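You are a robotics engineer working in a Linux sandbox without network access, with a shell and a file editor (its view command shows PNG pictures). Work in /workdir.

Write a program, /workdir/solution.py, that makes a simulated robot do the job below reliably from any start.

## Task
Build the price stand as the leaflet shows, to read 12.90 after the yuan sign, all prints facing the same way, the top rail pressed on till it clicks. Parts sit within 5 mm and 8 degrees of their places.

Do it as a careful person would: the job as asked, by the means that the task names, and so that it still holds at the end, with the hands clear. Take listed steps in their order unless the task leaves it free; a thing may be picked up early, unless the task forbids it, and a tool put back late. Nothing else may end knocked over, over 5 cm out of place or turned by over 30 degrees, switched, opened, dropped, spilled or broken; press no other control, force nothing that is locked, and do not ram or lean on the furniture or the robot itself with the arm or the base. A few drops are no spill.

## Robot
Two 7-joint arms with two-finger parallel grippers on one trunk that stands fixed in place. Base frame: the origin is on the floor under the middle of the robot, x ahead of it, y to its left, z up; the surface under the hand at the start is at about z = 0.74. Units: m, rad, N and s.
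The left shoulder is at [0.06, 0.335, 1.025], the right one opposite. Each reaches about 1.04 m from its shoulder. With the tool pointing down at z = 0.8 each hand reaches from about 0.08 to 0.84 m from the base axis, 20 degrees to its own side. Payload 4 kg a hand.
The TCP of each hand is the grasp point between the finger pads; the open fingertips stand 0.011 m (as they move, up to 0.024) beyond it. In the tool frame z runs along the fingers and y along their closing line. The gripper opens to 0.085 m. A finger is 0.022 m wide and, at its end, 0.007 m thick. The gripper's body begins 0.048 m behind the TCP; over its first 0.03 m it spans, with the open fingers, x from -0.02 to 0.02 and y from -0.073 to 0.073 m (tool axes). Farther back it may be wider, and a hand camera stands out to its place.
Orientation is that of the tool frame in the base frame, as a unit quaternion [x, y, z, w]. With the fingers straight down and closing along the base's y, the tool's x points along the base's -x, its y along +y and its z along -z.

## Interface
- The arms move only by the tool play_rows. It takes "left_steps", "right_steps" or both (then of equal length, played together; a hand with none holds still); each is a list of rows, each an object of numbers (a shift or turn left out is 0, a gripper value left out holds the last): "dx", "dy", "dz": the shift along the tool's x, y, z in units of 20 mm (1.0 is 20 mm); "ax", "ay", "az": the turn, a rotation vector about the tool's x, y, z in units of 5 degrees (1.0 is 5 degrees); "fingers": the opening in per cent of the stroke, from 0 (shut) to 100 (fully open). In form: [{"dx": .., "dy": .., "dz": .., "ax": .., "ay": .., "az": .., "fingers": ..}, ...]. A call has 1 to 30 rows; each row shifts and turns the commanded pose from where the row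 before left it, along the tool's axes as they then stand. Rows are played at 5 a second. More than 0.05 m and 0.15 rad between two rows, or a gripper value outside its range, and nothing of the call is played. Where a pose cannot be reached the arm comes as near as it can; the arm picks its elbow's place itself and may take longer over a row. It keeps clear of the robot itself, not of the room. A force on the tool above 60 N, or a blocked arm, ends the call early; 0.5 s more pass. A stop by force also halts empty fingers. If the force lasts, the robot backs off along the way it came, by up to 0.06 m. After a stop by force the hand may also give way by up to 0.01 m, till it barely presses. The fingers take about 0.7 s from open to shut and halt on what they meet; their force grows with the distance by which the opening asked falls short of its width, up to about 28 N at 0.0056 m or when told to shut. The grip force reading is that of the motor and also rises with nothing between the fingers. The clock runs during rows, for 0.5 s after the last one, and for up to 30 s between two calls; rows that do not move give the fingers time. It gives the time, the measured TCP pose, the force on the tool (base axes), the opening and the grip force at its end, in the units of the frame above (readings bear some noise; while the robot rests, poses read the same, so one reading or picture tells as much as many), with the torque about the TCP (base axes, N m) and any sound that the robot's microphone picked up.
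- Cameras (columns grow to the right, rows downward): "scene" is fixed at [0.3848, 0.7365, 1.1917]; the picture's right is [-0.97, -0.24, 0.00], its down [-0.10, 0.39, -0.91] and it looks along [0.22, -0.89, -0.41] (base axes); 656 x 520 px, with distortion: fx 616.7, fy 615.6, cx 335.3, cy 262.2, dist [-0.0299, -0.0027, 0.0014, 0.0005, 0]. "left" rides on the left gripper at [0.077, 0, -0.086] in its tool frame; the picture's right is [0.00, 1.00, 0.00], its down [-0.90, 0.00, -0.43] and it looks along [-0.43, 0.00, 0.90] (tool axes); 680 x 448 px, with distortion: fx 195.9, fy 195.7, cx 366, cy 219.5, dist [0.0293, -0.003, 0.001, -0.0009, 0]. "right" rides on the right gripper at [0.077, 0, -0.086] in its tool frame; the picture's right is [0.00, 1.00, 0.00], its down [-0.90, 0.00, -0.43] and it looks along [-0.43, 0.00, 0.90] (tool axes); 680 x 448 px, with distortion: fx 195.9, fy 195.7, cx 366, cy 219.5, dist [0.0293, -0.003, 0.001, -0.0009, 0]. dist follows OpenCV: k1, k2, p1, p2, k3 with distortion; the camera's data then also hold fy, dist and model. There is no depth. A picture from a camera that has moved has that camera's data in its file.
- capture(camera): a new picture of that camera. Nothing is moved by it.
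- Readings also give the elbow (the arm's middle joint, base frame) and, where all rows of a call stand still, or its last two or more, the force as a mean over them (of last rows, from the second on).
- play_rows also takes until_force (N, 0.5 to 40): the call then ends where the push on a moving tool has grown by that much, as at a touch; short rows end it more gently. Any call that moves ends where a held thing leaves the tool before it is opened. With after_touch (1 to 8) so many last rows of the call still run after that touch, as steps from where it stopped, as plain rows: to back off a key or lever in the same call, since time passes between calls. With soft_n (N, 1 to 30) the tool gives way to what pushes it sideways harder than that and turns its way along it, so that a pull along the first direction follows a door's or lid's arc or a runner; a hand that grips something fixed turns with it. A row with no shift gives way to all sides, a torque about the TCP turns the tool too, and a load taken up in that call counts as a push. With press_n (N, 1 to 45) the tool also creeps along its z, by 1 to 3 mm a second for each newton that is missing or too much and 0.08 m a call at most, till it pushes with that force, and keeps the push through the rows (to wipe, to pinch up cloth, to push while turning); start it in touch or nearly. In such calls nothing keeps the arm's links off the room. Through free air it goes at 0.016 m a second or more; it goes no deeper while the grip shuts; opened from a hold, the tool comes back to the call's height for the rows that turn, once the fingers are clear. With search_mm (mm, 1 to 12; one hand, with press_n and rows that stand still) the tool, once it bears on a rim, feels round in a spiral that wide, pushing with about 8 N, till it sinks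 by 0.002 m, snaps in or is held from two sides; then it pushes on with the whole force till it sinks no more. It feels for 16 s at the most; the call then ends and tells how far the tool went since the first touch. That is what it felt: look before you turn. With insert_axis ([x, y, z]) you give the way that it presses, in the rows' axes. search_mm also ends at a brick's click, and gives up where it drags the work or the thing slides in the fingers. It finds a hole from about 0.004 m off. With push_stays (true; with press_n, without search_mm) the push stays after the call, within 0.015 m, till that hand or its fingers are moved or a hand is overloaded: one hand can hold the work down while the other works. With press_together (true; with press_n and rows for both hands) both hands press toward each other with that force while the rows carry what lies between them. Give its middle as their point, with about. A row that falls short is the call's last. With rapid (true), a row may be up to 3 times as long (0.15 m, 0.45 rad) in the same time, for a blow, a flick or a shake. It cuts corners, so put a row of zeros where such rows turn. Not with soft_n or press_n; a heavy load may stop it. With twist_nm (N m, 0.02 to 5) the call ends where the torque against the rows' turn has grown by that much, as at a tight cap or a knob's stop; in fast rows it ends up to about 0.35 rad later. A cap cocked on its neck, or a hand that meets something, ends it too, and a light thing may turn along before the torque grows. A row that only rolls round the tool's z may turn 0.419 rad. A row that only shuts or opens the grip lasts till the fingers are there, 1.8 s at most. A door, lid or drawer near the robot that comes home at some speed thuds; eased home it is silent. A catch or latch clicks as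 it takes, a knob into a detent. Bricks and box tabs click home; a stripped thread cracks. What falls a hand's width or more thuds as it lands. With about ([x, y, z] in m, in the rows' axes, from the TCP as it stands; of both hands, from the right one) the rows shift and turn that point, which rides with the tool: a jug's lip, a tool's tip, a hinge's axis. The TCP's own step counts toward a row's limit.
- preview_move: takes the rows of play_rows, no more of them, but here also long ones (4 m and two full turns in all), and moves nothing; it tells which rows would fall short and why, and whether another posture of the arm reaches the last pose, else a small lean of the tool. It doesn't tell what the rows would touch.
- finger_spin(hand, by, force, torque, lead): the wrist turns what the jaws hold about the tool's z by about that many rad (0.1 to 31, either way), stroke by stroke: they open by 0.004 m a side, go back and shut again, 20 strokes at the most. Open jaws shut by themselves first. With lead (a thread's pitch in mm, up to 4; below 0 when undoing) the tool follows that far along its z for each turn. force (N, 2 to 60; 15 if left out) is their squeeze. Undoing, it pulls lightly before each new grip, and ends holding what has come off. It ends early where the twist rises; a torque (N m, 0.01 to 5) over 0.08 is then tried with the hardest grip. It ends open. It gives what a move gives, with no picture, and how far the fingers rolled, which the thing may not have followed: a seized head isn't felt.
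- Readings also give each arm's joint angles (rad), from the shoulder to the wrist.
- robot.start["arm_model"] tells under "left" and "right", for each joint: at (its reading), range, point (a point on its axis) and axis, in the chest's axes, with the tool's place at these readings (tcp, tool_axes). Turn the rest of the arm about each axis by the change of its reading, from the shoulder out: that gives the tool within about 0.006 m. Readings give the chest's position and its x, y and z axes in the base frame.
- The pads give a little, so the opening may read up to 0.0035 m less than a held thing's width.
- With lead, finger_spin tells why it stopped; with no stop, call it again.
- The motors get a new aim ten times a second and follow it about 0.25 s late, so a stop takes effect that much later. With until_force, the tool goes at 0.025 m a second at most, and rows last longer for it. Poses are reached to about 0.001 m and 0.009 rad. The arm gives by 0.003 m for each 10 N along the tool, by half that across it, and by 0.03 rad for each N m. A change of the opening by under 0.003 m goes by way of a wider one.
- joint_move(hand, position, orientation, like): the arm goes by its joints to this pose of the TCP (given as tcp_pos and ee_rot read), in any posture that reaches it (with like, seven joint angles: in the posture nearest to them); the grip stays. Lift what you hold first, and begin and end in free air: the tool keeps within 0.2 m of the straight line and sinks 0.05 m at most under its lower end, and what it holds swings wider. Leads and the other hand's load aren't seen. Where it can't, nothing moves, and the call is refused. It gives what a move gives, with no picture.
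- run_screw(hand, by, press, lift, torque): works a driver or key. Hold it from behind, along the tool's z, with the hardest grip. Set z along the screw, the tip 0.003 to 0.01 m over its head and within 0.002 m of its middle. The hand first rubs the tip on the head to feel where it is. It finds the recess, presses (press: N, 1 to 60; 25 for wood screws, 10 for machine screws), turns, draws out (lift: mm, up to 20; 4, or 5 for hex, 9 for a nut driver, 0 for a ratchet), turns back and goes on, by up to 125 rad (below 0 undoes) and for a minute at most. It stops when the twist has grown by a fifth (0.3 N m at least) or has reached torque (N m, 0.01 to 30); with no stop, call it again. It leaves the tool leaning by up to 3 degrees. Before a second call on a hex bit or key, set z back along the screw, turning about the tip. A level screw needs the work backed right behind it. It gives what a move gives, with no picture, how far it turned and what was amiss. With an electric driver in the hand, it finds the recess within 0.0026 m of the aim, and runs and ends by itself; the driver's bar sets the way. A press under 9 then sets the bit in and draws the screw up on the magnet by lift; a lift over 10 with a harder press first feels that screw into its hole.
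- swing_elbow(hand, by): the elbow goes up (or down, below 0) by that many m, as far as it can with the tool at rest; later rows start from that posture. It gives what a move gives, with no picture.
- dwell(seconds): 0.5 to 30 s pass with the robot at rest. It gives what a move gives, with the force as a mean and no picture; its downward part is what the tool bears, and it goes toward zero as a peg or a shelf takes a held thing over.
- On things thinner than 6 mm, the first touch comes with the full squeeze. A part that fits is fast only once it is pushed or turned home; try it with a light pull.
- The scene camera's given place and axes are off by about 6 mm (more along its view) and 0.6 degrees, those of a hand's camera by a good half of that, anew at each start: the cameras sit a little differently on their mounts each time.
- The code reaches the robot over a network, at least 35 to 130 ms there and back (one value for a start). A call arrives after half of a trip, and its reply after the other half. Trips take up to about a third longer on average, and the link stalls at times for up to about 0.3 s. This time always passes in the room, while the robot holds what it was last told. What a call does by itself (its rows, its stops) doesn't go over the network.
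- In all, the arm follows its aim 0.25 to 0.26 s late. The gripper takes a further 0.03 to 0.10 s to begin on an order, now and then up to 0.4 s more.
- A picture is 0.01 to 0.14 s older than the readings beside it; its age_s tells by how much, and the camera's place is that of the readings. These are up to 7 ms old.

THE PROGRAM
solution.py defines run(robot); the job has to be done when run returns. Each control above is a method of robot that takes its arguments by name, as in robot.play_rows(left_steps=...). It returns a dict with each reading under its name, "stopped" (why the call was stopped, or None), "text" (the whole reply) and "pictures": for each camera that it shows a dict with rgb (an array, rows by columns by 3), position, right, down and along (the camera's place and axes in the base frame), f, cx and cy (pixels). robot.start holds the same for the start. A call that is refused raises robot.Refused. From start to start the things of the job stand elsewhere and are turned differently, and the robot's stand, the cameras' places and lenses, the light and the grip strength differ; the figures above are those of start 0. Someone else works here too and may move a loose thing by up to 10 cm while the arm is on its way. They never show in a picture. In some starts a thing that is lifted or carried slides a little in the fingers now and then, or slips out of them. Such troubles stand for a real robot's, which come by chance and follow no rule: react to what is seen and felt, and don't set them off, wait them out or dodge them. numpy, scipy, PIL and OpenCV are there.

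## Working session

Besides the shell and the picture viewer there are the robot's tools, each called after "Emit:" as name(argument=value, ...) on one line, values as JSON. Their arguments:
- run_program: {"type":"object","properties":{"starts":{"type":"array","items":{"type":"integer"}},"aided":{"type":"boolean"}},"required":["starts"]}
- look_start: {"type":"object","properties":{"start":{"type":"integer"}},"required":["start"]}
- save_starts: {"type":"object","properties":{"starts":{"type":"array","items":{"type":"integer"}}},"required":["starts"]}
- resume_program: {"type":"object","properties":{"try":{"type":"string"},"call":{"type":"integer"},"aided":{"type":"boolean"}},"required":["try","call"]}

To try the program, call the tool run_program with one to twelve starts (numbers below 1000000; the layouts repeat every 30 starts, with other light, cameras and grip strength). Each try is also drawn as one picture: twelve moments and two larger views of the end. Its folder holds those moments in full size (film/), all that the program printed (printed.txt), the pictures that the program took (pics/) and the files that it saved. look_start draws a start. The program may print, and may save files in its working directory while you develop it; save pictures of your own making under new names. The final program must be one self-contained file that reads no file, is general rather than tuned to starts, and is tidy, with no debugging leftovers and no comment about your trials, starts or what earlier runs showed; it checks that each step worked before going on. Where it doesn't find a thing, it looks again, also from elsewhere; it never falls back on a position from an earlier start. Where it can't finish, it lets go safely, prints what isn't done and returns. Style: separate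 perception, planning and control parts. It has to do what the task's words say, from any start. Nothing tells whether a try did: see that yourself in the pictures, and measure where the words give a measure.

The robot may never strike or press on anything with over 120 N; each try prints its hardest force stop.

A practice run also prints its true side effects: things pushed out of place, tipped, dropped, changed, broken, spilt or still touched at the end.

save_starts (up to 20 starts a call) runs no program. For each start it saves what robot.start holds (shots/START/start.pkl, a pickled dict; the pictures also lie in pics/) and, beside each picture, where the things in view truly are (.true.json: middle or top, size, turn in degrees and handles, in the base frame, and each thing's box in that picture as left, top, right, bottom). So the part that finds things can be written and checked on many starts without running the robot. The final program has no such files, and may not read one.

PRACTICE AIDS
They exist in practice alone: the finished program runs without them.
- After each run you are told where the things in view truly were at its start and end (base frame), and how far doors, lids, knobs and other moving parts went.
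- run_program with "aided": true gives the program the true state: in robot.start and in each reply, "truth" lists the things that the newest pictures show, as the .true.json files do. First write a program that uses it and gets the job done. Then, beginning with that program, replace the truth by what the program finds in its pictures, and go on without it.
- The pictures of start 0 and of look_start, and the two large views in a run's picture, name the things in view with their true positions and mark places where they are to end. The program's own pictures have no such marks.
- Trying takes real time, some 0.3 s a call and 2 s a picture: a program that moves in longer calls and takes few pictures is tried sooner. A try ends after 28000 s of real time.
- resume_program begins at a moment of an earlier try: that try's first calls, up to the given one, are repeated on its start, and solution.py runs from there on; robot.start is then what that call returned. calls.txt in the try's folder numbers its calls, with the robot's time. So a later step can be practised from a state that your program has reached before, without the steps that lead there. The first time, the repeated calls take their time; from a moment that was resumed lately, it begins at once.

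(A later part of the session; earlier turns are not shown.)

View /workdir/v/a.png

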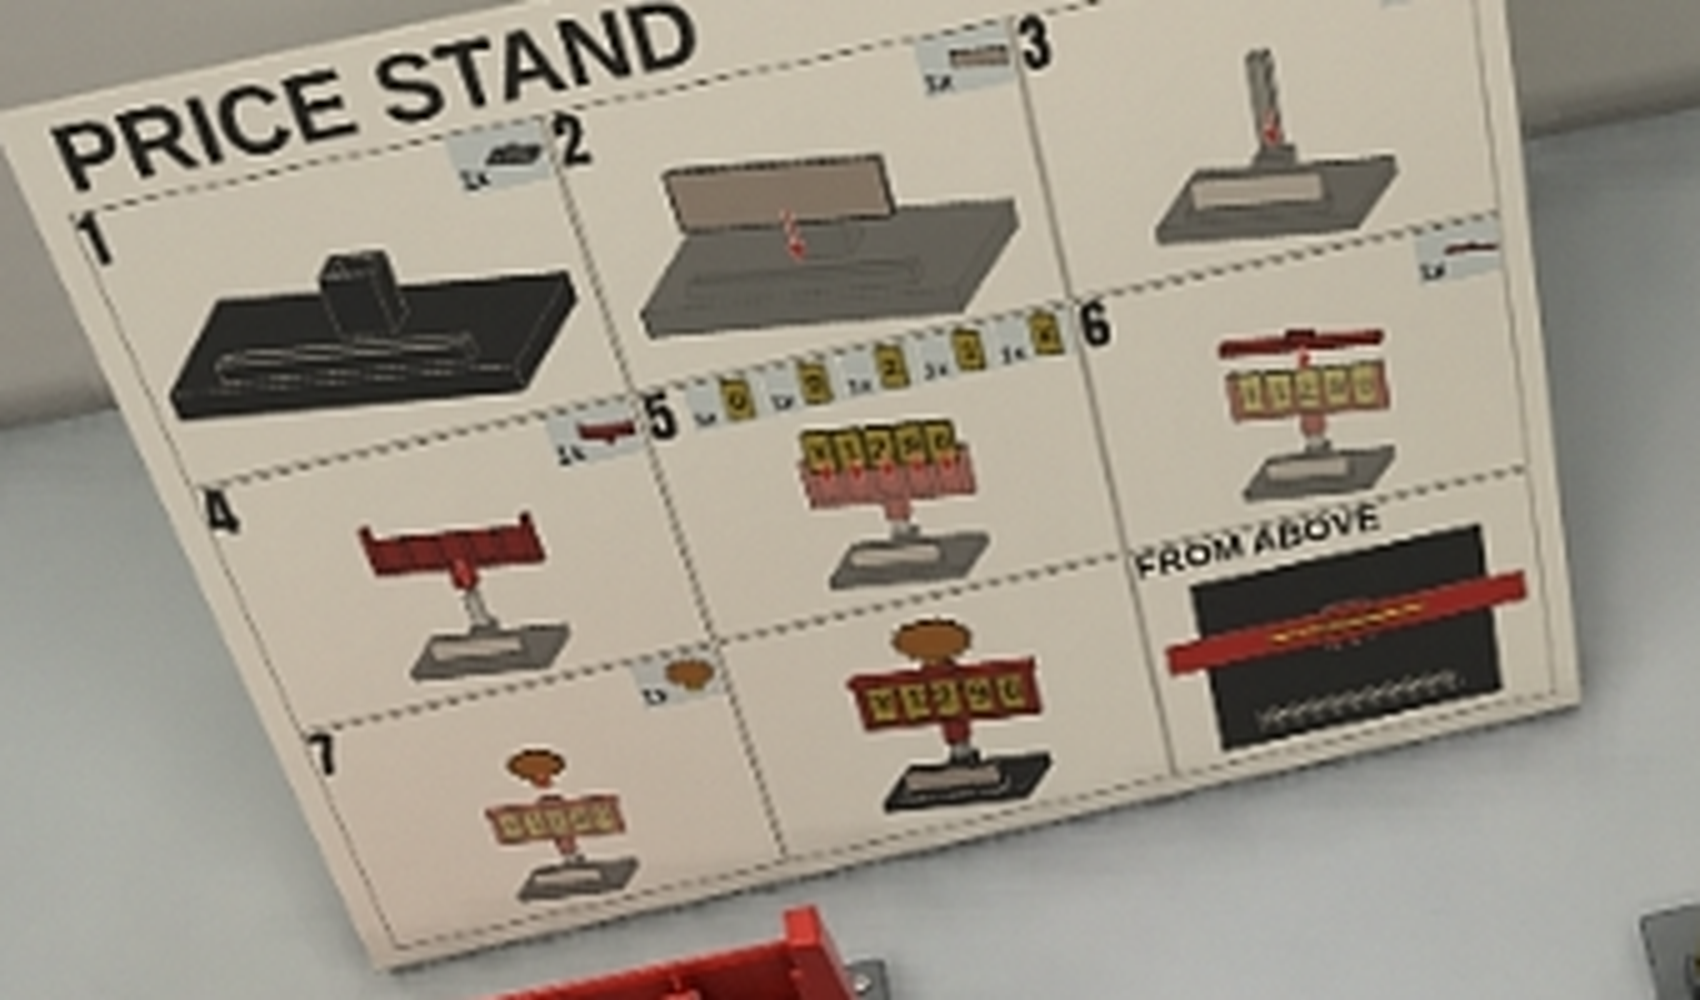

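```bash
cd /workdir; mkdir -p dev; cat > dev/mini.py <<'E'
import numpy as np, pickle, time, os, sys
from scipy.spatial.transform import Rotation as Rot

def down(yaw=0., pitch=0., roll=0.):
    """yaw: camera heading; pitch>0: fingers lean toward the heading."""
    return (Rot.from_euler('z', yaw, degrees=True)*Rot.from_euler('y', -pitch, degrees=True)*Rot.from_euler('x', roll, degrees=True)).as_matrix() @ np.diag([-1., 1, -1])

class Bot:
    def __init__(s, robot):
        s.r = robot; s.last = robot.start; s.shots = []
    def pose(s, h):
        return np.array(s.last[h+'_tcp_pos']), Rot.from_quat(s.last[h+'_ee_rot']).as_matrix()
    def rows(s, h, p, R, fingers=None, step=0.04, turn=0.14, frm=None):
        p0, R0 = frm or s.pose(h)
        rv = Rot.from_matrix(R0.T @ R).as_rotvec()
        n = max(1, int(np.ceil(max(np.linalg.norm(p-p0)/step, np.linalg.norm(rv)/turn))))
        out = []
        for i in range(n):
            Ri = R0 @ Rot.from_rotvec(rv*i/n).as_matrix()
            d = Ri.T @ (p-p0)/n/0.02; a = np.degrees(rv/n)/5
            row = dict(dx=d[0], dy=d[1], dz=d[2], ax=a[0], ay=a[1], az=a[2])
            row = {k: float(v) for k, v in row.items()}
            if fingers is not None: row['fingers'] = fingers
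            out.append(row)
        return out
    def play(s, h, rows, **kw):
        for i in range(0, len(rows), 30):
            s.last = s.r.play_rows(**{h+'_steps': rows[i:i+30]}, **kw)
            if s.last['stopped']: print('STOP', s.last['stopped']); break
        return s.last
    def move(s, h, p, R, fingers=None, verbose=True, step=0.04, **kw):
        p = np.array(p, float); t = time.time()
        s.play(h, s.rows(h, p, R, fingers, step=step), **kw)
        q, Q = s.pose(h)
        if verbose: print(h, 'to', p.round(4), 'err mm', ((q-p)*1000).round(1), 'deg', np.degrees(Rot.from_matrix(Q@R.T).as_rotvec()).round(2), 'j', s.last[h+'_joint angles'], 'F', s.last[h+'_wrist_force'], 'w', s.last[h+'_gripper_width'], 't', s.last['clock'], 'real %.1f' % (time.time()-t), list(s.last.get('pictures', {})))
    def snap(s, cam, tag=''):
        r = s.r.capture(camera=cam); s.last = r
        d = dict(r['pictures'][cam]); d['cam'] = cam; d['tag'] = tag; d['truth'] = r.get('truth')
        d['read'] = {k: v for k, v in r.items() if k not in ('pictures', 'truth', 'text')}
        s.shots.append(d); return d
    def save(s):
        pickle.dump(s.shots, open('shots.pkl', 'wb'))
E
cat > dev/e1.py <<'E'
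def run(robot):
    print(os.getcwd(), os.path.exists('/workdir/dev'), sys.version)
    b = Bot(robot)
    print(robot.start.get('truth'))
    b.move('right', [0.45,-0.4,1.05], down(0))
    print(b.last['text'])
    b.move('left', [0.62,0.0,0.86], down(0)); b.snap('left'); print(b.last['text'])
    b.move('left', [0.62,0.017,0.815], down(0)); b.snap('left')
    b.move('left', [0.623,0.017,0.83], down(90)); b.snap('left')
    b.move('left', [0.623,0.017,0.83], down(180)); b.snap('left')
    b.move('left', [0.60,0.017,0.83], down(180,-20)); b.snap('left')
    b.move('left', [0.60,0.017,0.95], down(90));
    b.move('left', [0.74,0.26,0.95], down(0));
    b.move('left', [0.74,0.26,0.87], down(0)); b.snap('left')
    b.move('left', [0.76,0.26,0.87], down(0,-15)); b.snap('left')
    b.move('left', [0.74,0.32,0.875], down(0)); b.snap('left')
    b.move('left', [0.74,0.26,0.875], down(90)); b.snap('left')
    b.move('left', [0.68,0.26,0.84], down(0,25)); b.snap('left')
    b.move('left', [0.56,0.26,0.95], down(0,0));
    b.move('left', [0.555,0.26,0.84], down(0,0)); b.snap('left')
    b.move('left', [0.555,0.17,0.86], down(0,0)); b.snap('left')
    b.move('left', [0.446,0.035,0.9], down(0,0)); 
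    b.move('left', [0.446,0.035,0.79], down(0,0)); b.snap('left')
    b.move('left', [0.446,0.035,0.79], down(76,0)); b.snap('left')
    b.move('left', [0.45,0.35,1.0], down(0,0));
    b.move('right', [0.55,-0.2,0.84], down(0,0)); b.snap('right')
    b.move('right', [0.625,-0.2,0.84], down(0,0)); b.snap('right')
    b.move('right', [0.70,-0.22,0.85], down(0,0)); b.snap('right')
    b.move('right', [0.66,-0.22,0.85], down(0,25)); b.snap('right')
    b.move('right', [0.625,-0.14,0.84], down(-90,0)); b.snap('right')
    b.move('right', [0.625,-0.2,0.85], down(-180,0)); b.snap('right')
    b.move('right', [0.625,-0.2,0.95], down(-90,0));
    b.move('right', [0.75,0.05,0.95], down(0,20));  b.snap('right')
    b.snap('scene')
    b.save()
E
cat dev/mini.py dev/e1.py > solution.py
```

```text
(no output)
```

Emit:
run_program(starts=[4], aided=true)

```text
start 4: the program crashed; ended at 4 s after 3 calls; force stops 0; side effects: none; picture: runs/004_start4/film.png
truly, at the start (base frame, m): price stand foot middle [0.623, 0.017, 0.766], turned -86.0 degrees; square pole middle [0.555, 0.17, 0.788], turned -90.0 degrees; figure cassette middle [0.74, 0.26, 0.796], turned -90.0 degrees; yuan sign tile middle [0.55, -0.26, 0.777], turned -90.0 degrees; figure one tile middle [0.7, -0.14, 0.777], turned -90.0 degrees; figure two tile middle [0.625, -0.2, 0.777], turned -90.0 degrees; figure nine tile middle [0.55, -0.14, 0.777], turned -90.0 degrees; figure nought tile middle [0.625, -0.14, 0.777], turned -90.0 degrees; sale star middle [0.701, -0.245, 0.784], turned -90.0 degrees; name plate middle [0.555, 0.29, 0.764], turned -90.0 degrees; top rail middle [0.446, 0.035, 0.752], turned -104.0 degrees; figure five tile middle [0.55, -0.2, 0.777], turned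 -90.0 degrees; figure seven tile middle [0.625, -0.26, 0.777], turned -90.0 degrees; cup price ticket middle [0.645, 0.46, 0.767], turned -180.0 degrees; price stand leaflet middle [0.899, 0.093, 0.873], turned -95.0 degrees; shelf divider middle [0.665, 0.505, 0.791], turned 0.0 degrees
truly, at the end (base frame, m): price stand foot middle [0.623, 0.017, 0.766], turned -86.0 degrees; square pole middle [0.555, 0.17, 0.788], turned -90.0 degrees; figure cassette middle [0.74, 0.26, 0.796], turned -90.0 degrees; yuan sign tile middle [0.55, -0.26, 0.777], turned -90.0 degrees; figure one tile middle [0.7, -0.14, 0.777], turned -90.0 degrees; figure two tile middle [0.625, -0.2, 0.777], turned -90.0 degrees; figure nine tile middle [0.55, -0.14, 0.777], turned -90.0 degrees; figure nought tile middle [0.625, -0.14, 0.777], turned -90.0 degrees; sale star middle [0.701, -0.245, 0.784], turned -90.0 degrees; name plate middle [0.555, 0.29, 0.764], turned -90.0 degrees; top rail middle [0.446, 0.035, 0.752], turned -104.0 degrees; figure five tile middle [0.55, -0.2, 0.777], turned -90.0 degrees; figure seven tile middle [0.625, -0.26, 0.777], turned -90.0 degrees; price stand leaflet middle [0.899, 0.093, 0.873], turned -95.0 degrees
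62], 'yaw': -90.0, 'tilt': 0, 'foot_top_z': [0.746, 0.808]}, {'name': 'cup price ticket', 'centre': [0.645, 0.46, 0.767], 'size': [0.07, 0.004, 0.042], 'yaw': -180.0, 'tilt': 0, 'foot_top_z': [0.746, 0.788]}, {'name': 'price stand leaflet', 'centre': [0.899, 0.093, 0.873], 'size': [0.42, 0.193, 0.265], 'yaw': -95.0, 'tilt': 0, 'foot_top_z': [0.74, 1.005]}, {'name': 'shelf divider', 'centre': [0.665, 0.505, 0.791], 'size': [0.21, 0.003, 0.09], 'yaw': 0.0, 'tilt': 0, 'foot_top_z': [0.746, 0.836]}]
right to [ 0.45 -0.4   1.05] err mm [ 0.8 -0.7  0.9] deg [ 0.11 -0.11  0.  ] j [-0.972, 0.435, -1.166, 1.567, 0.401, 1.407, 2.916] F [0.6, -0.3, 0.4] w 0.0853 t 1.7 real 0.7 []
clock: 1.7
left_tcp_pos: [0.5189, 0.1611, 0.9927]
left_ee_rot: [0.0, 1.0, 0.0, 0.0]
left_wrist_force: [-0.3, 1.1, 0.2]
left_wrist_torque: [0.03, 0.0, -0.01]
left_gripper_width: 0.0852
left_finger_force: 0.1
left_joint angles: [-0.14, 0.613, -0.859, 1.396, 0.464, 1.339, 2.409]
left_elbow: [0.2958, 0.3686, 1.3726]
right_tcp_pos: [0.4508, -0.4007, 1.0509]
right_ee_rot: [0.0, 1.0, 0.001, 0.001]
right_wrist_force: [0.6, -0.3, 0.4]
right_wrist_torque: [0.0, 0.0, 0.02]
right_gripper_width: 0.0853
right_finger_force: 0.0
right_joint angles: [-0.972, 0.435, -1.166, 1.567, 0.401, 1.407, 2.916]
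right_elbow: [0.1497, -0.4786, 1.4087]
right joints allow a turn about the tool's z of: [6.283, -0.873]
chest position: [-0.0001, 0.0002, 1.0249]
chest axes: [[1.0, -0.0001, 0.0], [0.0001, 1.0, 0.0], [0.0, 0.0, 1.0]]
left to [0.62 0.   0.86] err mm [-2.3  3.1  2. ] deg [0.   0.   0.11] j [0.288, 1.061, -0.7, 0.887, 0.613, 1.36, 2.318] F [0.8, -0.1, 0.3] w 0.0852 t 4.2 real 1.0 []
taken
Traceback (most recent call last):
  File "solution.py", line 50, in run
    b.move('left', [0.62,0.017,0.815], down(0)); b.snap('left')
    ~~~~~~^^^^^^^^^^^^^^^^^^^^^^^^^^^^^^^^^^^^^
  File "solution.py", line 33, in move
    s.play(h, s.rows(h, p, R, fingers, step=step), **kw)
              ~~~~~~^^^^^^^^^^^^^^^^^^^^^^^^^^^^^
  File "solution.py", line 14, in rows
    p0, R0 = frm or s.pose(h)
                    ~~~~~~^^^
  File "solution.py", line 12, in pose
    return np.array(s.last[h+'_tcp_pos']), Rot.from_quat(s.last[h+'_ee_rot']).as_matrix()
                    ~~~~~~^^^^^^^^^^^^^^
KeyError: 'left_tcp_pos'
```

```bash
cd /workdir; python3 - <<'E'
s=open('dev/mini.py').read()
s=s.replace("r = s.r.capture(camera=cam); s.last = r\n","s.last = s.r.dwell(seconds=0.5); print('   settled', s.last.get(cam+'_tcp_pos'))\n        r = s.r.capture(camera=cam)\n")
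s=s.replace("for k, v in r.items() if k not in","for k, v in s.last.items() if k not in")
open('dev/mini.py','w').write(s)
s=open('dev/e1.py').read()
s=s.replace("    print(robot.start.get('truth'))\n","").replace("; print(b.last['text'])","").replace("    print(b.last['text'])\n","")
open('dev/e1.py','w').write(s)
E
cat dev/mini.py dev/e1.py > solution.py; ls runs/004_start4; head -c 300 runs/004_start4/printed.txt; cat runs/004_start4/calls.txt | cut -c1-300
```

```text
calls.txt
film
film.png
pics
printed.txt
solution.py
/workdir/runs/004_start4 True 3.13.15 (main, Aug  5 2026, 12:25:43) [GCC 15.3.0]
[{'name': 'price stand foot', 'centre': [0.623, 0.017, 0.766], 'size': [0.18, 0.12, 0.052], 'yaw': -86.0, 'tilt': 0, 'foot_top_z': [0.74, 0.792]}, {'name': 'square pole', 'centre': [0.555, 0.17, 0.788], 'size': [0.016, 1 1.7 s play_rows
2 4.2 s play_rows
3 4.3 s capture
```

Emit:
run_program(starts=[4], aided=true)

```text
start 4: the program ran to its end; ended at 85 s after 72 calls; force stops 0; side effects: none; picture: runs/005_start4/film.png
truly, at the start (base frame, m): price stand foot middle [0.623, 0.017, 0.766], turned -86.0 degrees; square pole middle [0.555, 0.17, 0.788], turned -90.0 degrees; figure cassette middle [0.74, 0.26, 0.796], turned -90.0 degrees; yuan sign tile middle [0.55, -0.26, 0.777], turned -90.0 degrees; figure one tile middle [0.7, -0.14, 0.777], turned -90.0 degrees; figure two tile middle [0.625, -0.2, 0.777], turned -90.0 degrees; figure nine tile middle [0.55, -0.14, 0.777], turned -90.0 degrees; figure nought tile middle [0.625, -0.14, 0.777], turned -90.0 degrees; sale star middle [0.701, -0.245, 0.784], turned -90.0 degrees; name plate middle [0.555, 0.29, 0.764], turned -90.0 degrees; top rail middle [0.446, 0.035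, 0.752], turned -104.0 degrees; figure five tile middle [0.55, -0.2, 0.777], turned -90.0 degrees; figure seven tile middle [0.625, -0.26, 0.777], turned -90.0 degrees; cup price ticket middle [0.645, 0.46, 0.767], turned -180.0 degrees; price stand leaflet middle [0.899, 0.093, 0.873], turned -95.0 degrees; shelf divider middle [0.665, 0.505, 0.791], turned 0.0 degrees
truly, at the end (base frame, m): price stand foot middle [0.623, 0.017, 0.766], turned -86.0 degrees; square pole middle [0.555, 0.17, 0.788], turned -90.0 degrees; figure cassette middle [0.74, 0.26, 0.796], turned -90.0 degrees; figure one tile middle [0.7, -0.14, 0.777], turned -90.0 degrees; figure two tile middle [0.625, -0.2, 0.777], turned -90.0 degrees; figure nine tile middle [0.55, -0.14, 0.777], turned -90.0 degrees; figure nought tile middle [0.625, -0.14, 0.777], turned -90.0 degrees; sale star middle [0.701, -0.245, 0.784], turned -90.0 degrees; name plate middle [0.555, 0.29, 0.764], turned -90.0 degrees; top rail middle [0.446, 0.035, 0.752], turned -104.0 degrees; price stand leaflet middle [0.899, 0.093, 0.873], turned -95.0 degrees; cup price ticket middle [0.645, 0.46, 0.767], turned -180.0 degrees; shelf divider middle [0.665, 0.505, 0.791], turned 0.0 degrees; shelf divider middle [0.665, 0.55, 0.791], turned 0.0 degrees; figure seven tile middle [0.625, -0.26, 0.777], turned -90.0 degrees; blue paper cup middle [0.657, 0.63, 0.771], turned -20.0 degrees
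.0 real 0.6 []
   settled [0.5535, 0.1716, 0.8594]
left to [0.446 0.035 0.9  ] err mm [2.3 1.6 0.8] deg [-0.23 -0.57  0.11] j [0.117, 0.744, -0.916, 1.576, 0.639, 1.136, 1.96] F [0.8, 1.1, 0.7] w 0.0852 t 47.6 real 0.8 []
left to [0.446 0.035 0.79 ] err mm [-0.7  0.5 -0.2] deg [ 0.    0.34 -0.34] j [0.173, 0.909, -0.81, 1.679, 0.798, 0.92, 1.843] F [-0.4, 0.2, 0.3] w 0.0852 t 48.9 real 1.0 []
   settled [0.4451, 0.0356, 0.7898]
left to [0.446 0.035 0.79 ] err mm [-1.2 -2.  -0.5] deg [-0.07  0.09  0.03] j [0.358, 0.798, -0.476, 1.686, 0.483, 0.78, 0.752] F [0.7, -0.6, 0.4] w 0.0852 t 52.6 real 1.1 []
   settled [0.4447, 0.0328, 0.7901]
left to [0.45 0.35 1.  ] err mm [-0.4 -0.1 -0.3] deg [-0.23 -0.23  0.11] j [-0.93, 0.67, -1.47, 1.709, 0.675, 1.395, 2.494] F [-0.7, -0.7, -0.2] w 0.0852 t 57.1 real 1.4 []
right to [ 0.55 -0.2   0.84] err mm [-2.3 -1.3  0.6] deg [0.   0.   0.11] j [-0.216, 0.852, -0.836, 1.573, 0.703, 1.04, 2.325] F [0.2, 0.1, 0.3] w 0.0853 t 60.0 real 1.1 []
   settled [0.5477, -0.2013, 0.8405]
right to [ 0.625 -0.2    0.84 ] err mm [ 1.2  0.7 -3.5] deg [0.11 0.34 0.11] j [-0.148, 0.988, -0.808, 1.251, 0.705, 1.189, 2.461] F [0.5, -0.4, -0.5] w 0.0853 t 62.1 real 0.5 []
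   settled [0.6258, -0.1997, 0.837]
right to [ 0.7  -0.22  0.85] err mm [-0.1  1.5  1.9] deg [0.   0.11 0.11] j [-0.091, 1.103, -0.789, 0.876, 0.702, 1.377, 2.644] F [-0.3, -0.1, 0.4] w 0.0853 t 64.3 real 0.6 []
   settled [0.6998, -0.2187, 0.8521]
right to [ 0.66 -0.22  0.85] err mm [ 1.4 -0.3 -1.7] deg [0.06 0.04 0.25] j [-0.148, 0.773, -0.609, 1.674, 1.049, 0.586, 2.075] F [-0.7, 0.8, 0.5] w 0.0853 t 67.6 real 0.9 []
   settled [0.6615, -0.2203, 0.8485]
right to [ 0.625 -0.14   0.84 ] err mm [-0.8 -0.2  0. ] deg [-0.32 -0.16 -0.49] j [0.11, 0.911, -0.454, 1.199, 0.403, 1.117, 0.977] F [0.0, 0.9, 0.1] w 0.0853 t 71.7 real 1.3 []
   settled [0.624, -0.1403, 0.8405]
right to [ 0.625 -0.2    0.85 ] err mm [ 1.6  0.7 -0.7] deg [0.57 0.11 0.23] j [0.176, 0.822, -0.084, 1.262, 0.061, 1.061, -0.26] F [-0.6, 0.1, 0.1] w 0.0853 t 75.7 real 1.3 []
   settled [0.6265, -0.1996, 0.8489]
right to [ 0.625 -0.2    0.95 ] err mm [-0.2  0.1  2.5] deg [ 0.08 -0.24 -0.16] j [-0.007, 0.766, -0.494, 1.108, 0.346, 1.34, 1.124] F [-0.1, -1.0, 0.5] w 0.0853 t 79.8 real 1.2 []
right to [0.75 0.05 0.95] err mm [ 2.3 -1.8 -4. ] deg [-0.13  0.3   0.09] j [0.525, 1.211, -0.567, 0.206, 0.742, 1.478, 2.517] F [0.4, 0.5, 0.7] w 0.0853 t 82.9 real 1.3 []
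   settled [0.7521, 0.0488, 0.9455]
   settled None
```

```bash
cd /workdir; cat > dev/show.py <<'E'
import pickle,sys,numpy as np,cv2
def load(run): 
    import glob
    return pickle.load(open(glob.glob(f'/workdir/runs/{int(run):03d}_*/shots.pkl')[0],'rb'))
def sheet(ims,out,cols=3,scale=1.0,gamma=1.0):
    ims=[cv2.resize(i,None,fx=scale,fy=scale,interpolation=cv2.INTER_CUBIC if scale>1 else cv2.INTER_AREA) for i in ims]
    h=max(i.shape[0] for i in ims);w=max(i.shape[1] for i in ims)
    rows=(len(ims)+cols-1)//cols
    W=np.zeros((h*rows,w*min(cols,len(ims)),3),np.uint8)
    for k,i in enumerate(ims):
        i=(255*(i/255.)**gamma).astype(np.uint8)
        W[k//cols*h:k//cols*h+i.shape[0],k%cols*w:k%cols*w+i.shape[1]]=i
    cv2.imwrite(out,W[...,::-1])
if __name__=='__main__':
    S=load(sys.argv[1]); idx=eval(sys.argv[2]); kw=eval('dict(%s)'%(sys.argv[3] if len(sys.argv)>3 else ''))
    crop=kw.pop('crop',None)
    ims=[]
    for i in idx:
        im=S[i]['rgb'].copy()
        if crop: im=im[crop[1]:crop[3],crop[0]:crop[2]].copy()
        cv2.putText(im,str(i),(3,12),0,0.4,(255,255,0),1); ims.append(im)
    sheet(ims,'/workdir/v/a.png',**kw)
E
python3 dev/show.py 5 'range(12)' 'gamma=0.7,crop=(100,40,640,400),cols=4,scale=0.9'
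```

```text
(no output)
```

View /workdir/v/a.png

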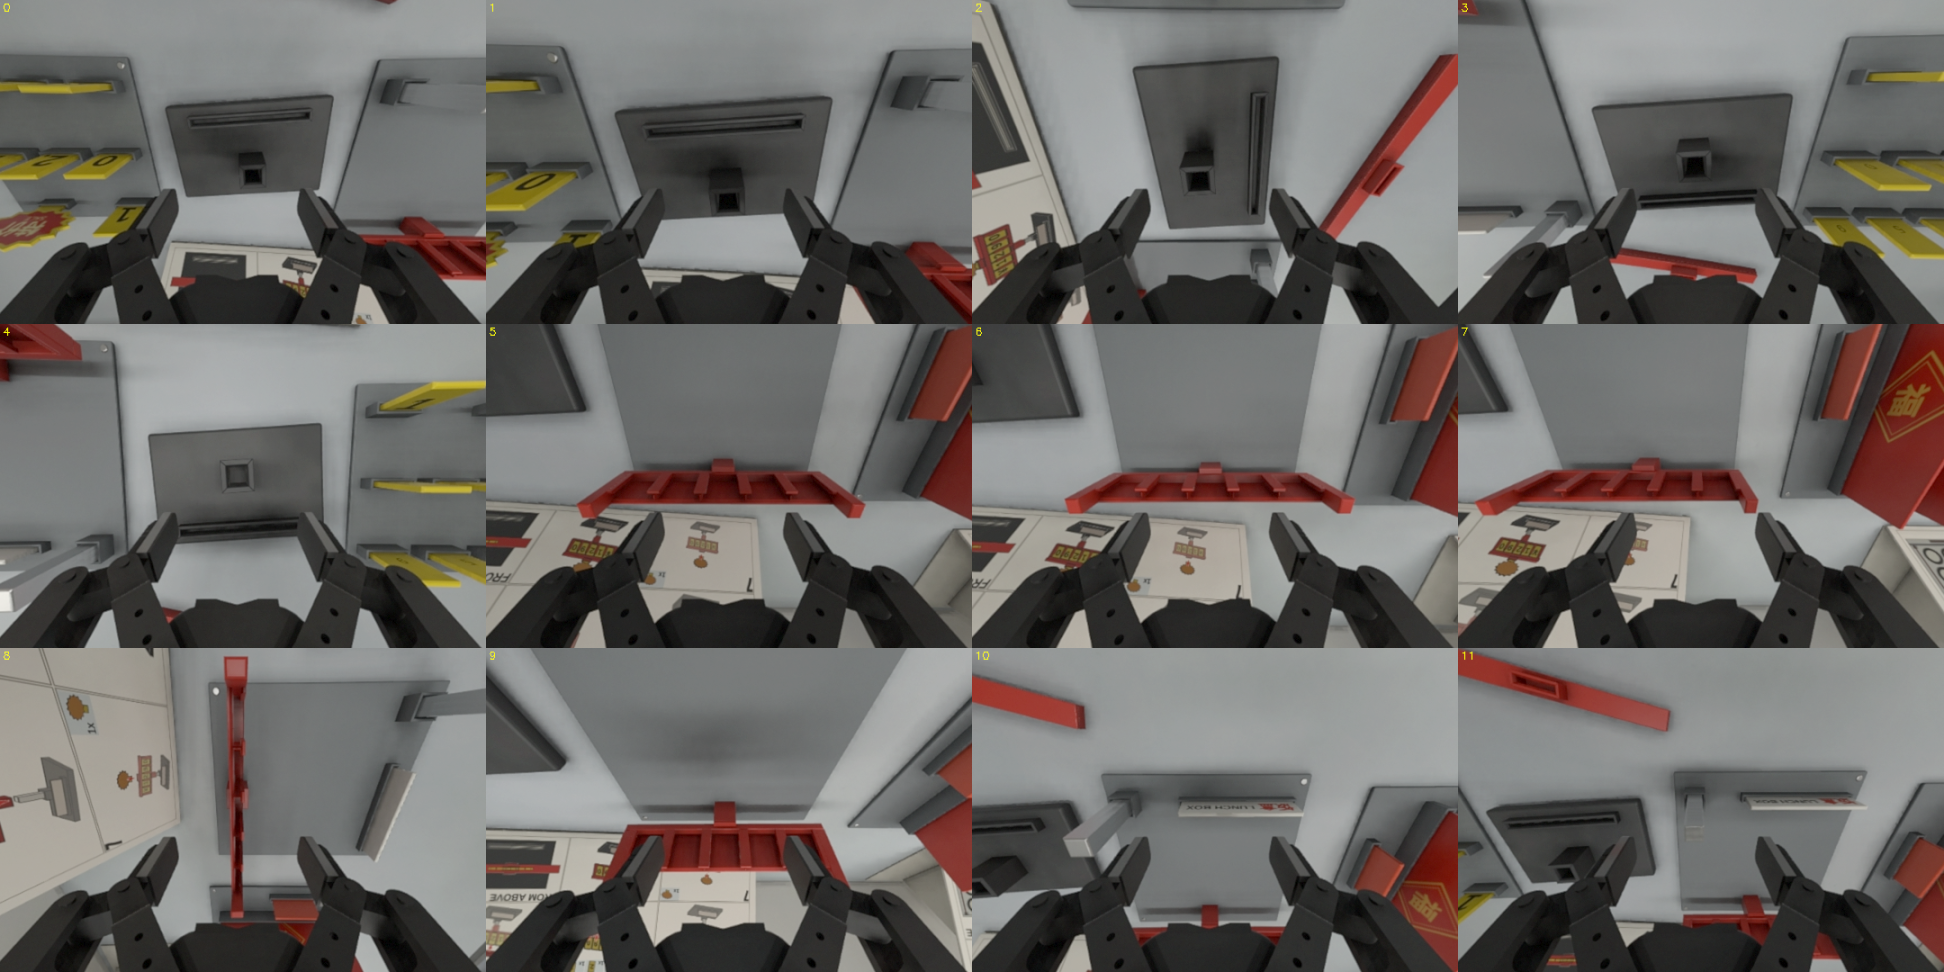

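```bash
cd /workdir; python3 - <<'E'
import sys; sys.path.insert(0,'dev')
from show import *
S=load(5)
def c(i,x0,y0,w,h): return S[i]['rgb'][y0:y0+h,x0:x0+w]
sheet([c(1,240,130,260,160),c(4,250,140,260,160),c(6,195,150,260,160),c(8,250,40,260,160),c(8,250,180,260,160),c(13,240,130,260,160)],'v/a.png',cols=2,scale=3.6,gamma=0.65)
E
```

```text
(no output)
```

View /workdir/v/a.png

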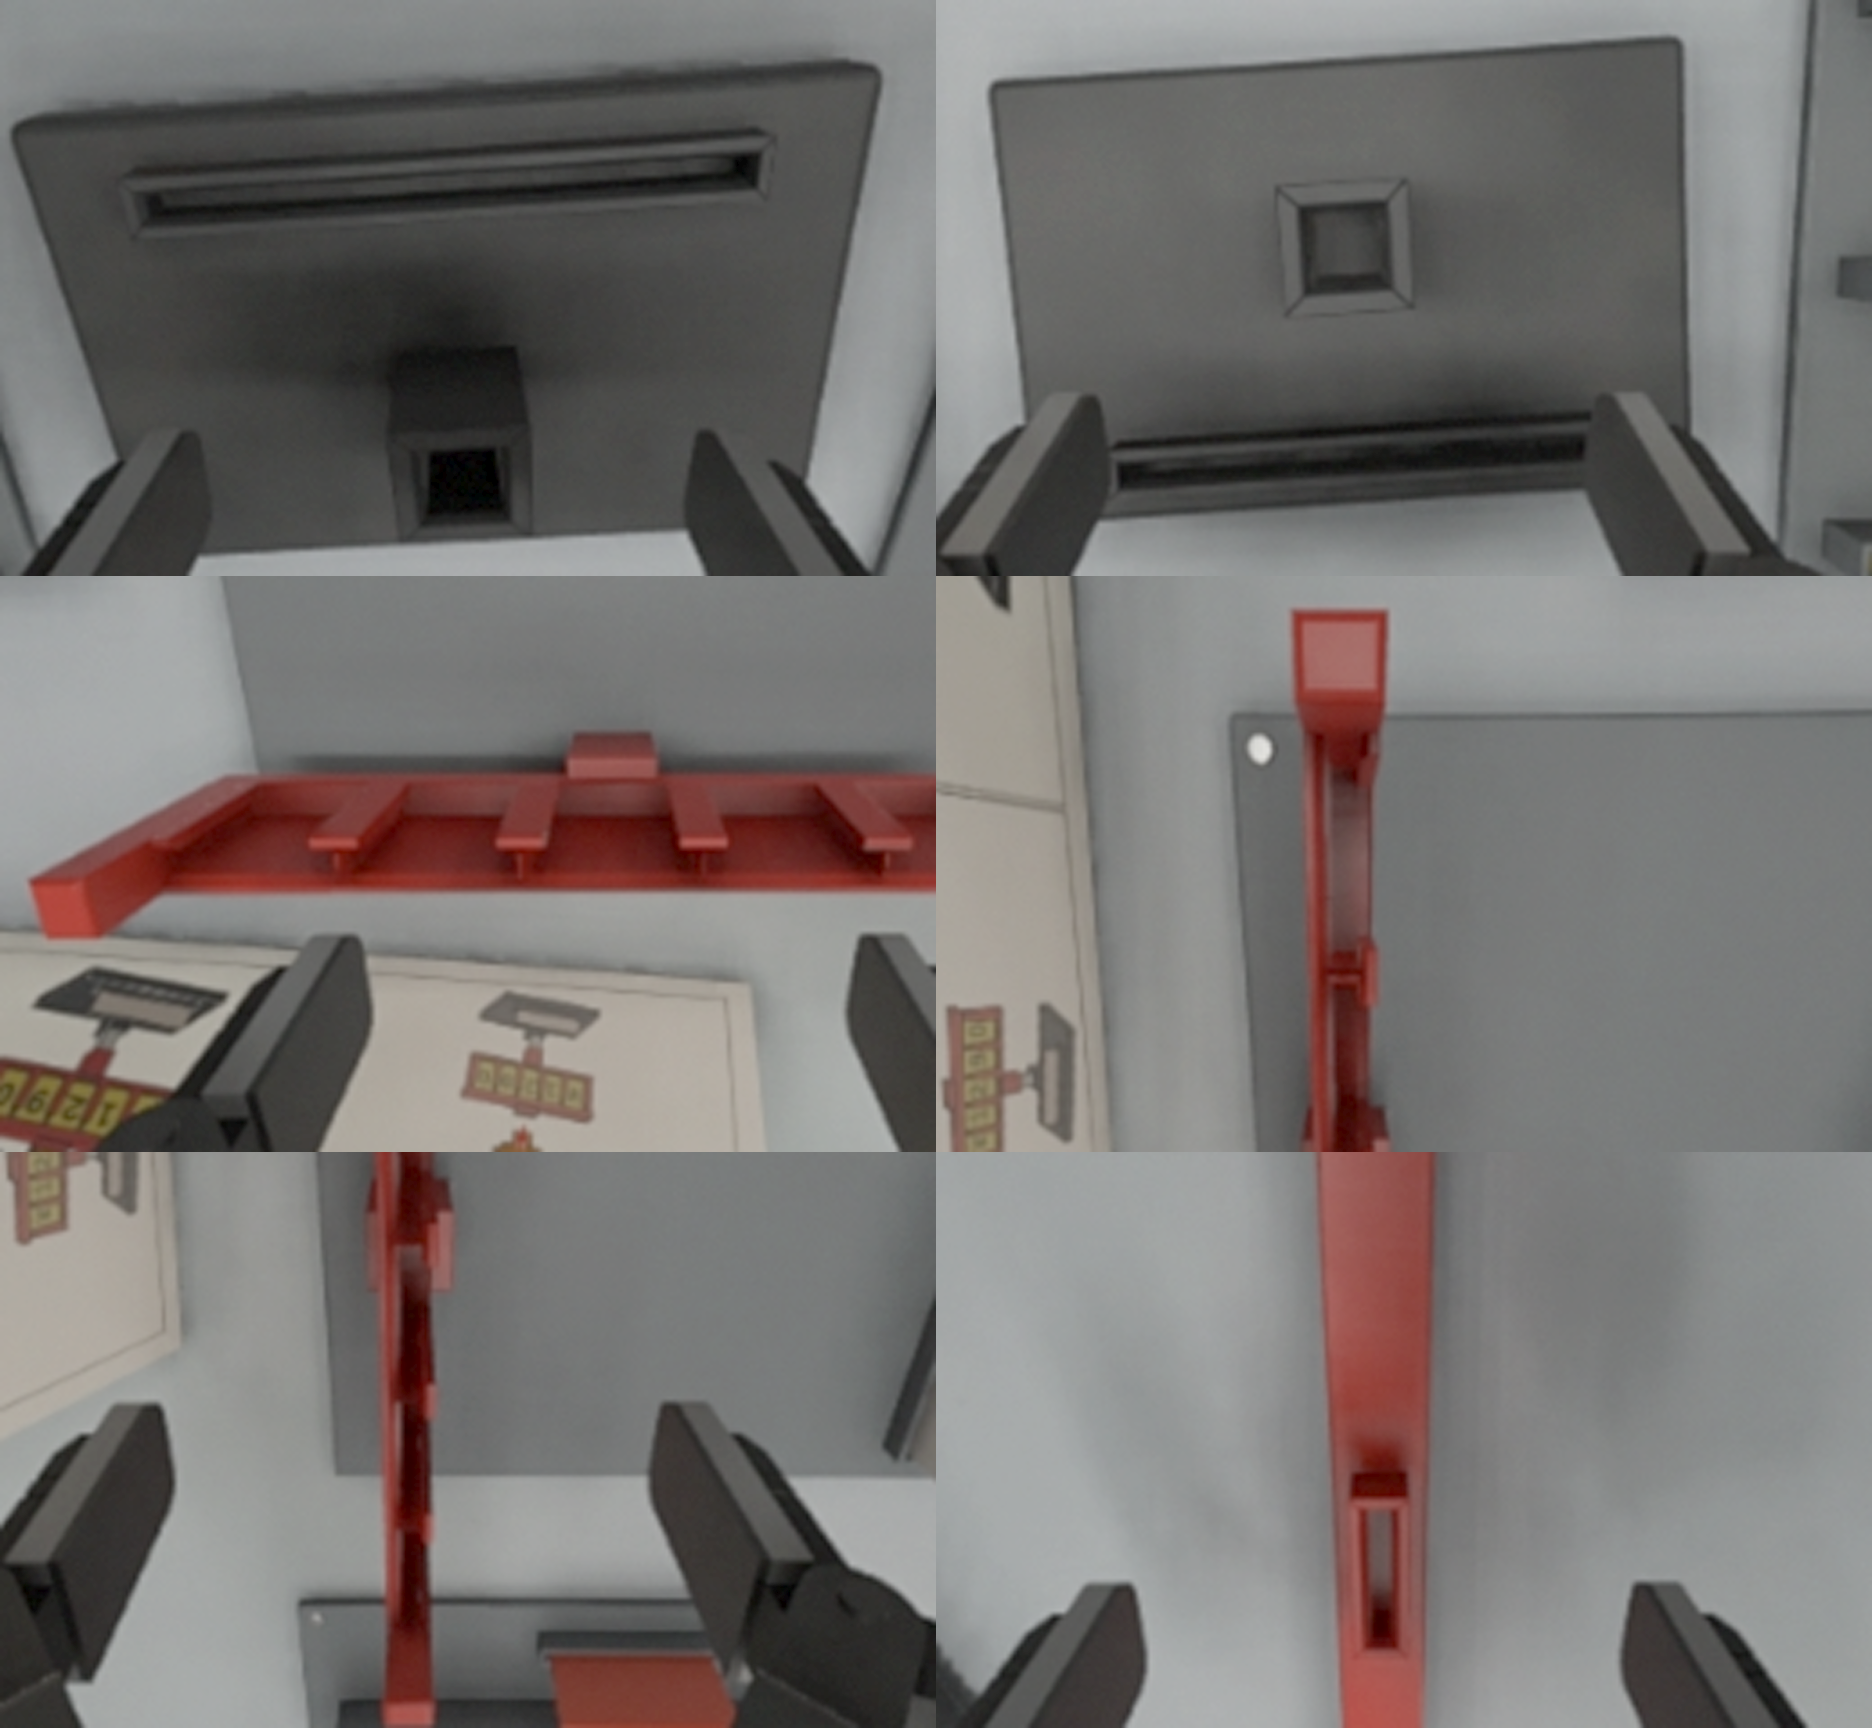

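```bash
cd /workdir; python3 dev/show.py 5 '[12,14,15,16,17,18,19,20]' 'gamma=0.7,crop=(130,20,610,380),cols=4,scale=1.0'; head -40 runs/005_start4/printed.txt | cut -c1-200
```

```text
/workdir/runs/005_start4 True 3.13.15 (main, Aug  5 2026, 12:25:43) [GCC 15.3.0]
right to [ 0.45 -0.4   1.05] err mm [ 0.8 -0.7  0.9] deg [ 0.11 -0.11  0.  ] j [-0.972, 0.435, -1.166, 1.567, 0.401, 1.407, 2.916] F [0.6, -0.3, 0.4] w 0.0853 t 1.7 real 0.8 []
left to [0.62 0.   0.86] err mm [-1.9  2.5  0.8] deg [0.23 0.11 0.11] j [0.291, 1.066, -0.698, 0.876, 0.613, 1.367, 2.32] F [1.3, 0.0, -0.1] w 0.0852 t 3.5 real 0.8 []
   settled [0.6177, 0.0027, 0.8612]
left to [0.62  0.017 0.815] err mm [ 0.6 -1.7  0. ] deg [0. 0. 0.] j [0.258, 1.103, -0.682, 0.962, 0.632, 1.255, 2.307] F [1.2, 0.4, 0.2] w 0.0852 t 5.5 real 0.5 []
   settled [0.6205, 0.0153, 0.8154]
left to [0.623 0.017 0.83 ] err mm [ 2.  -0.8 -1.9] deg [0.08 0.08 0.16] j [0.367, 1.033, -0.365, 0.932, 0.332, 1.229, 0.892] F [-0.4, -0.4, 0.3] w 0.0852 t 9.6 real 1.3 []
   settled [0.6246, 0.0162, 0.8284]
left to [0.623 0.017 0.83 ] err mm [ 0.3 -0.1 -0.7] deg [-0.23  0.    0.34] j [0.483, 0.991, -0.052, 0.96, 0.044, 1.189, -0.532] F [0.6, 0.4, 0.0] w 0.0852 t 13.7 real 1.2 []
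   settled [0.6233, 0.0168, 0.8294]
left to [0.6   0.017 0.83 ] err mm [-1.2  0.4  1.2] deg [-0.02 -0.15  0.11] j [0.681, 0.773, 0.098, 1.504, 0.244, 0.592, -0.806] F [-1.1, 0.1, -0.1] w 0.0852 t 16.1 real 0.6 []
   settled [0.5988, 0.0172, 0.8308]
left to [0.6   0.017 0.95 ] err mm [ 0.3  0.6 -1.6] deg [ 0.08  0.08 -0.49] j [0.347, 0.89, -0.48, 0.864, 0.37, 1.459, 0.869] F [-0.6, -0.1, 0.1] w 0.0852 t 20.2 real 1.2 []
left to [0.74 0.26 0.95] err mm [-0.2 -0.6  0.8] deg [-0.23  0.11  0.11] j [-0.005, 1.147, -0.789, 0.344, 0.712, 1.744, 2.897] F [-0.1, 0.2, -0.4] w 0.0852 t 23.1 real 1.1 []
left to [0.74 0.26 0.87] err mm [ 0.9  1.1 -0.3] deg [ 0.23 -0.34  0.34] j [-0.079, 1.171, -0.775, 0.607, 0.707, 1.511, 2.803] F [-0.3, -0.7, -0.4] w 0.0852 t 24.3 real 0.7 []
   settled [0.7407, 0.2615, 0.8697]
left to [0.76 0.26 0.87] err mm [-13.3   0.1  -0.1] deg [-0.24 -9.96 -0.08] j [0.061, 1.332, -0.745, 0.129, 0.71, 1.799, 2.99] F [-0.5, 0.5, 0.4] w 0.0852 t 26.5 real 0.6 []
   settled [0.7467, 0.2601, 0.8697]
left to [0.74  0.32  0.875] err mm [ 0.5 -0.9  0. ] deg [0.23 0.   0.  ] j [-0.164, 1.159, -0.766, 0.613, 0.695, 1.52, 2.894] F [0.7, 0.6, -0.3] w 0.0852 t 29.6 real 0.8 []
   settled [0.7406, 0.3191, 0.8752]
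left to [0.74  0.26  0.875] err mm [-0.6  2.1  0.6] deg [0.08 0.08 0.16] j [-0.038, 1.133, -0.564, 0.595, 0.508, 1.494, 1.3] F [0.4, 0.0, -0.2] w 0.0852 t 34.4 real 1.5 []
   settled [0.739, 0.2619, 0.8754]
left to [0.68 0.26 0.84] err mm [-0.5  0.   0.5] deg [ 0.16 -0.18 -0.2 ] j [-0.271, 0.833, -0.695, 1.642, 1.127, 0.613, 2.115] F [0.5, 0.1, 0.6] w 0.0852 t 38.6 real 1.3 []
   settled [0.6792, 0.2597, 0.8399]
left to [0.56 0.26 0.95] err mm [ 0.3 -1.3 -0.2] deg [-0.34  0.11  0.  ] j [-0.396, 0.754, -1.0, 1.417, 0.63, 1.311, 2.506] F [-0.1, 0.9, -0.4] w 0.0852 t 41.4 real 1.1 []
left to [0.555 0.26  0.84 ] err mm [0.6 0.1 0.3] deg [ 0.23  0.11 -0.11] j [-0.361, 0.871, -0.894, 1.583, 0.752, 1.065, 2.4] F [0.9, 0.0, 0.5] w 0.0852 t 42.6 real 0.8 []
   settled [0.5553, 0.2609, 0.8405]
left to [0.555 0.17  0.86 ] err mm [-1.4  1.9 -0.6] deg [0.34 0.   0.  ] j [-0.166, 0.867, -0.887, 1.494, 0.719, 1.129, 2.278] F [0.0, 0.5, 0.1] w 0.0852 t 45.0 real 0.6 []
   settled [0.5535, 0.1716, 0.8594]
left to [0.446 0.035 0.9  ] err mm [2.3 1.6 0.8] deg [-0.23 -0.57  0.11] j [0.117, 0.744, -0.916, 1.576, 0.639, 1.136, 1.96] F [0.8, 1.1, 0.7] w 0.0852 t 47.6 real 0.8 []
left to [0.446 0.035 0.79 ] err mm [-0.7  0.5 -0.2] deg [ 0.    0.34 -0.34] j [0.173, 0.909, -0.81, 1.679, 0.798, 0.92, 1.843] F [-0.4, 0.2, 0.3] w 0.0852 t 48.9 real 1.0 []
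   settled [0.4451, 0.0356, 0.7898]
left to [0.446 0.035 0.79 ] err mm [-1.2 -2.  -0.5] deg [-0.07  0.09  0.03] j [0.358, 0.798, -0.476, 1.686, 0.483, 0.78, 0.752] F [0.7, -0.6, 0.4] w 0.0852 t 52.6 real 1.1 []
   settled [0.4447, 0.0328, 0.7901]
left to [0.45 0.35 1.  ] err mm [-0.4 -0.1 -0.3] deg [-0.23 -0.23  0.11] j [-0.93, 0.67, -1.47, 1.709, 0.675, 1.395, 2.494] F [-0.7, -0.7, -0.2] w 0.0852 t 57.1 real 1.4 []
right to [ 0.55 -0.2   0.84] err mm [-2.3 -1.3  0.6] deg [0.   0.   0.11] j [-0.216, 0.852, -0.836, 1.573, 0.703, 1.04, 2.325] F [0.2, 0.1, 0.3] w 0.0853 t 60.0 real 1.1 []
   settled [0.5477, -0.2013, 0.8405]
right to [ 0.625 -0.2    0.84 ] err mm [ 1.2  0.7 -3.5] deg [0.11 0.34 0.11] j [-0.148, 0.988, -0.808, 1.251, 0.705, 1.189, 2.461] F [0.5, -0.4, -0.5] w 0.0853 t 62.1 real 0.5 []
   settled [0.6258, -0.1997, 0.837]
right to [ 0.7  -0.22  0.85] err mm [-0.1  1.5  1.9] deg [0.   0.11 0.11] j [-0.091, 1.103, -0.789, 0.876, 0.702, 1.377, 2.644] F [-0.3, -0.1, 0.4] w 0.0853 t 64.3 real 0.6 []
```

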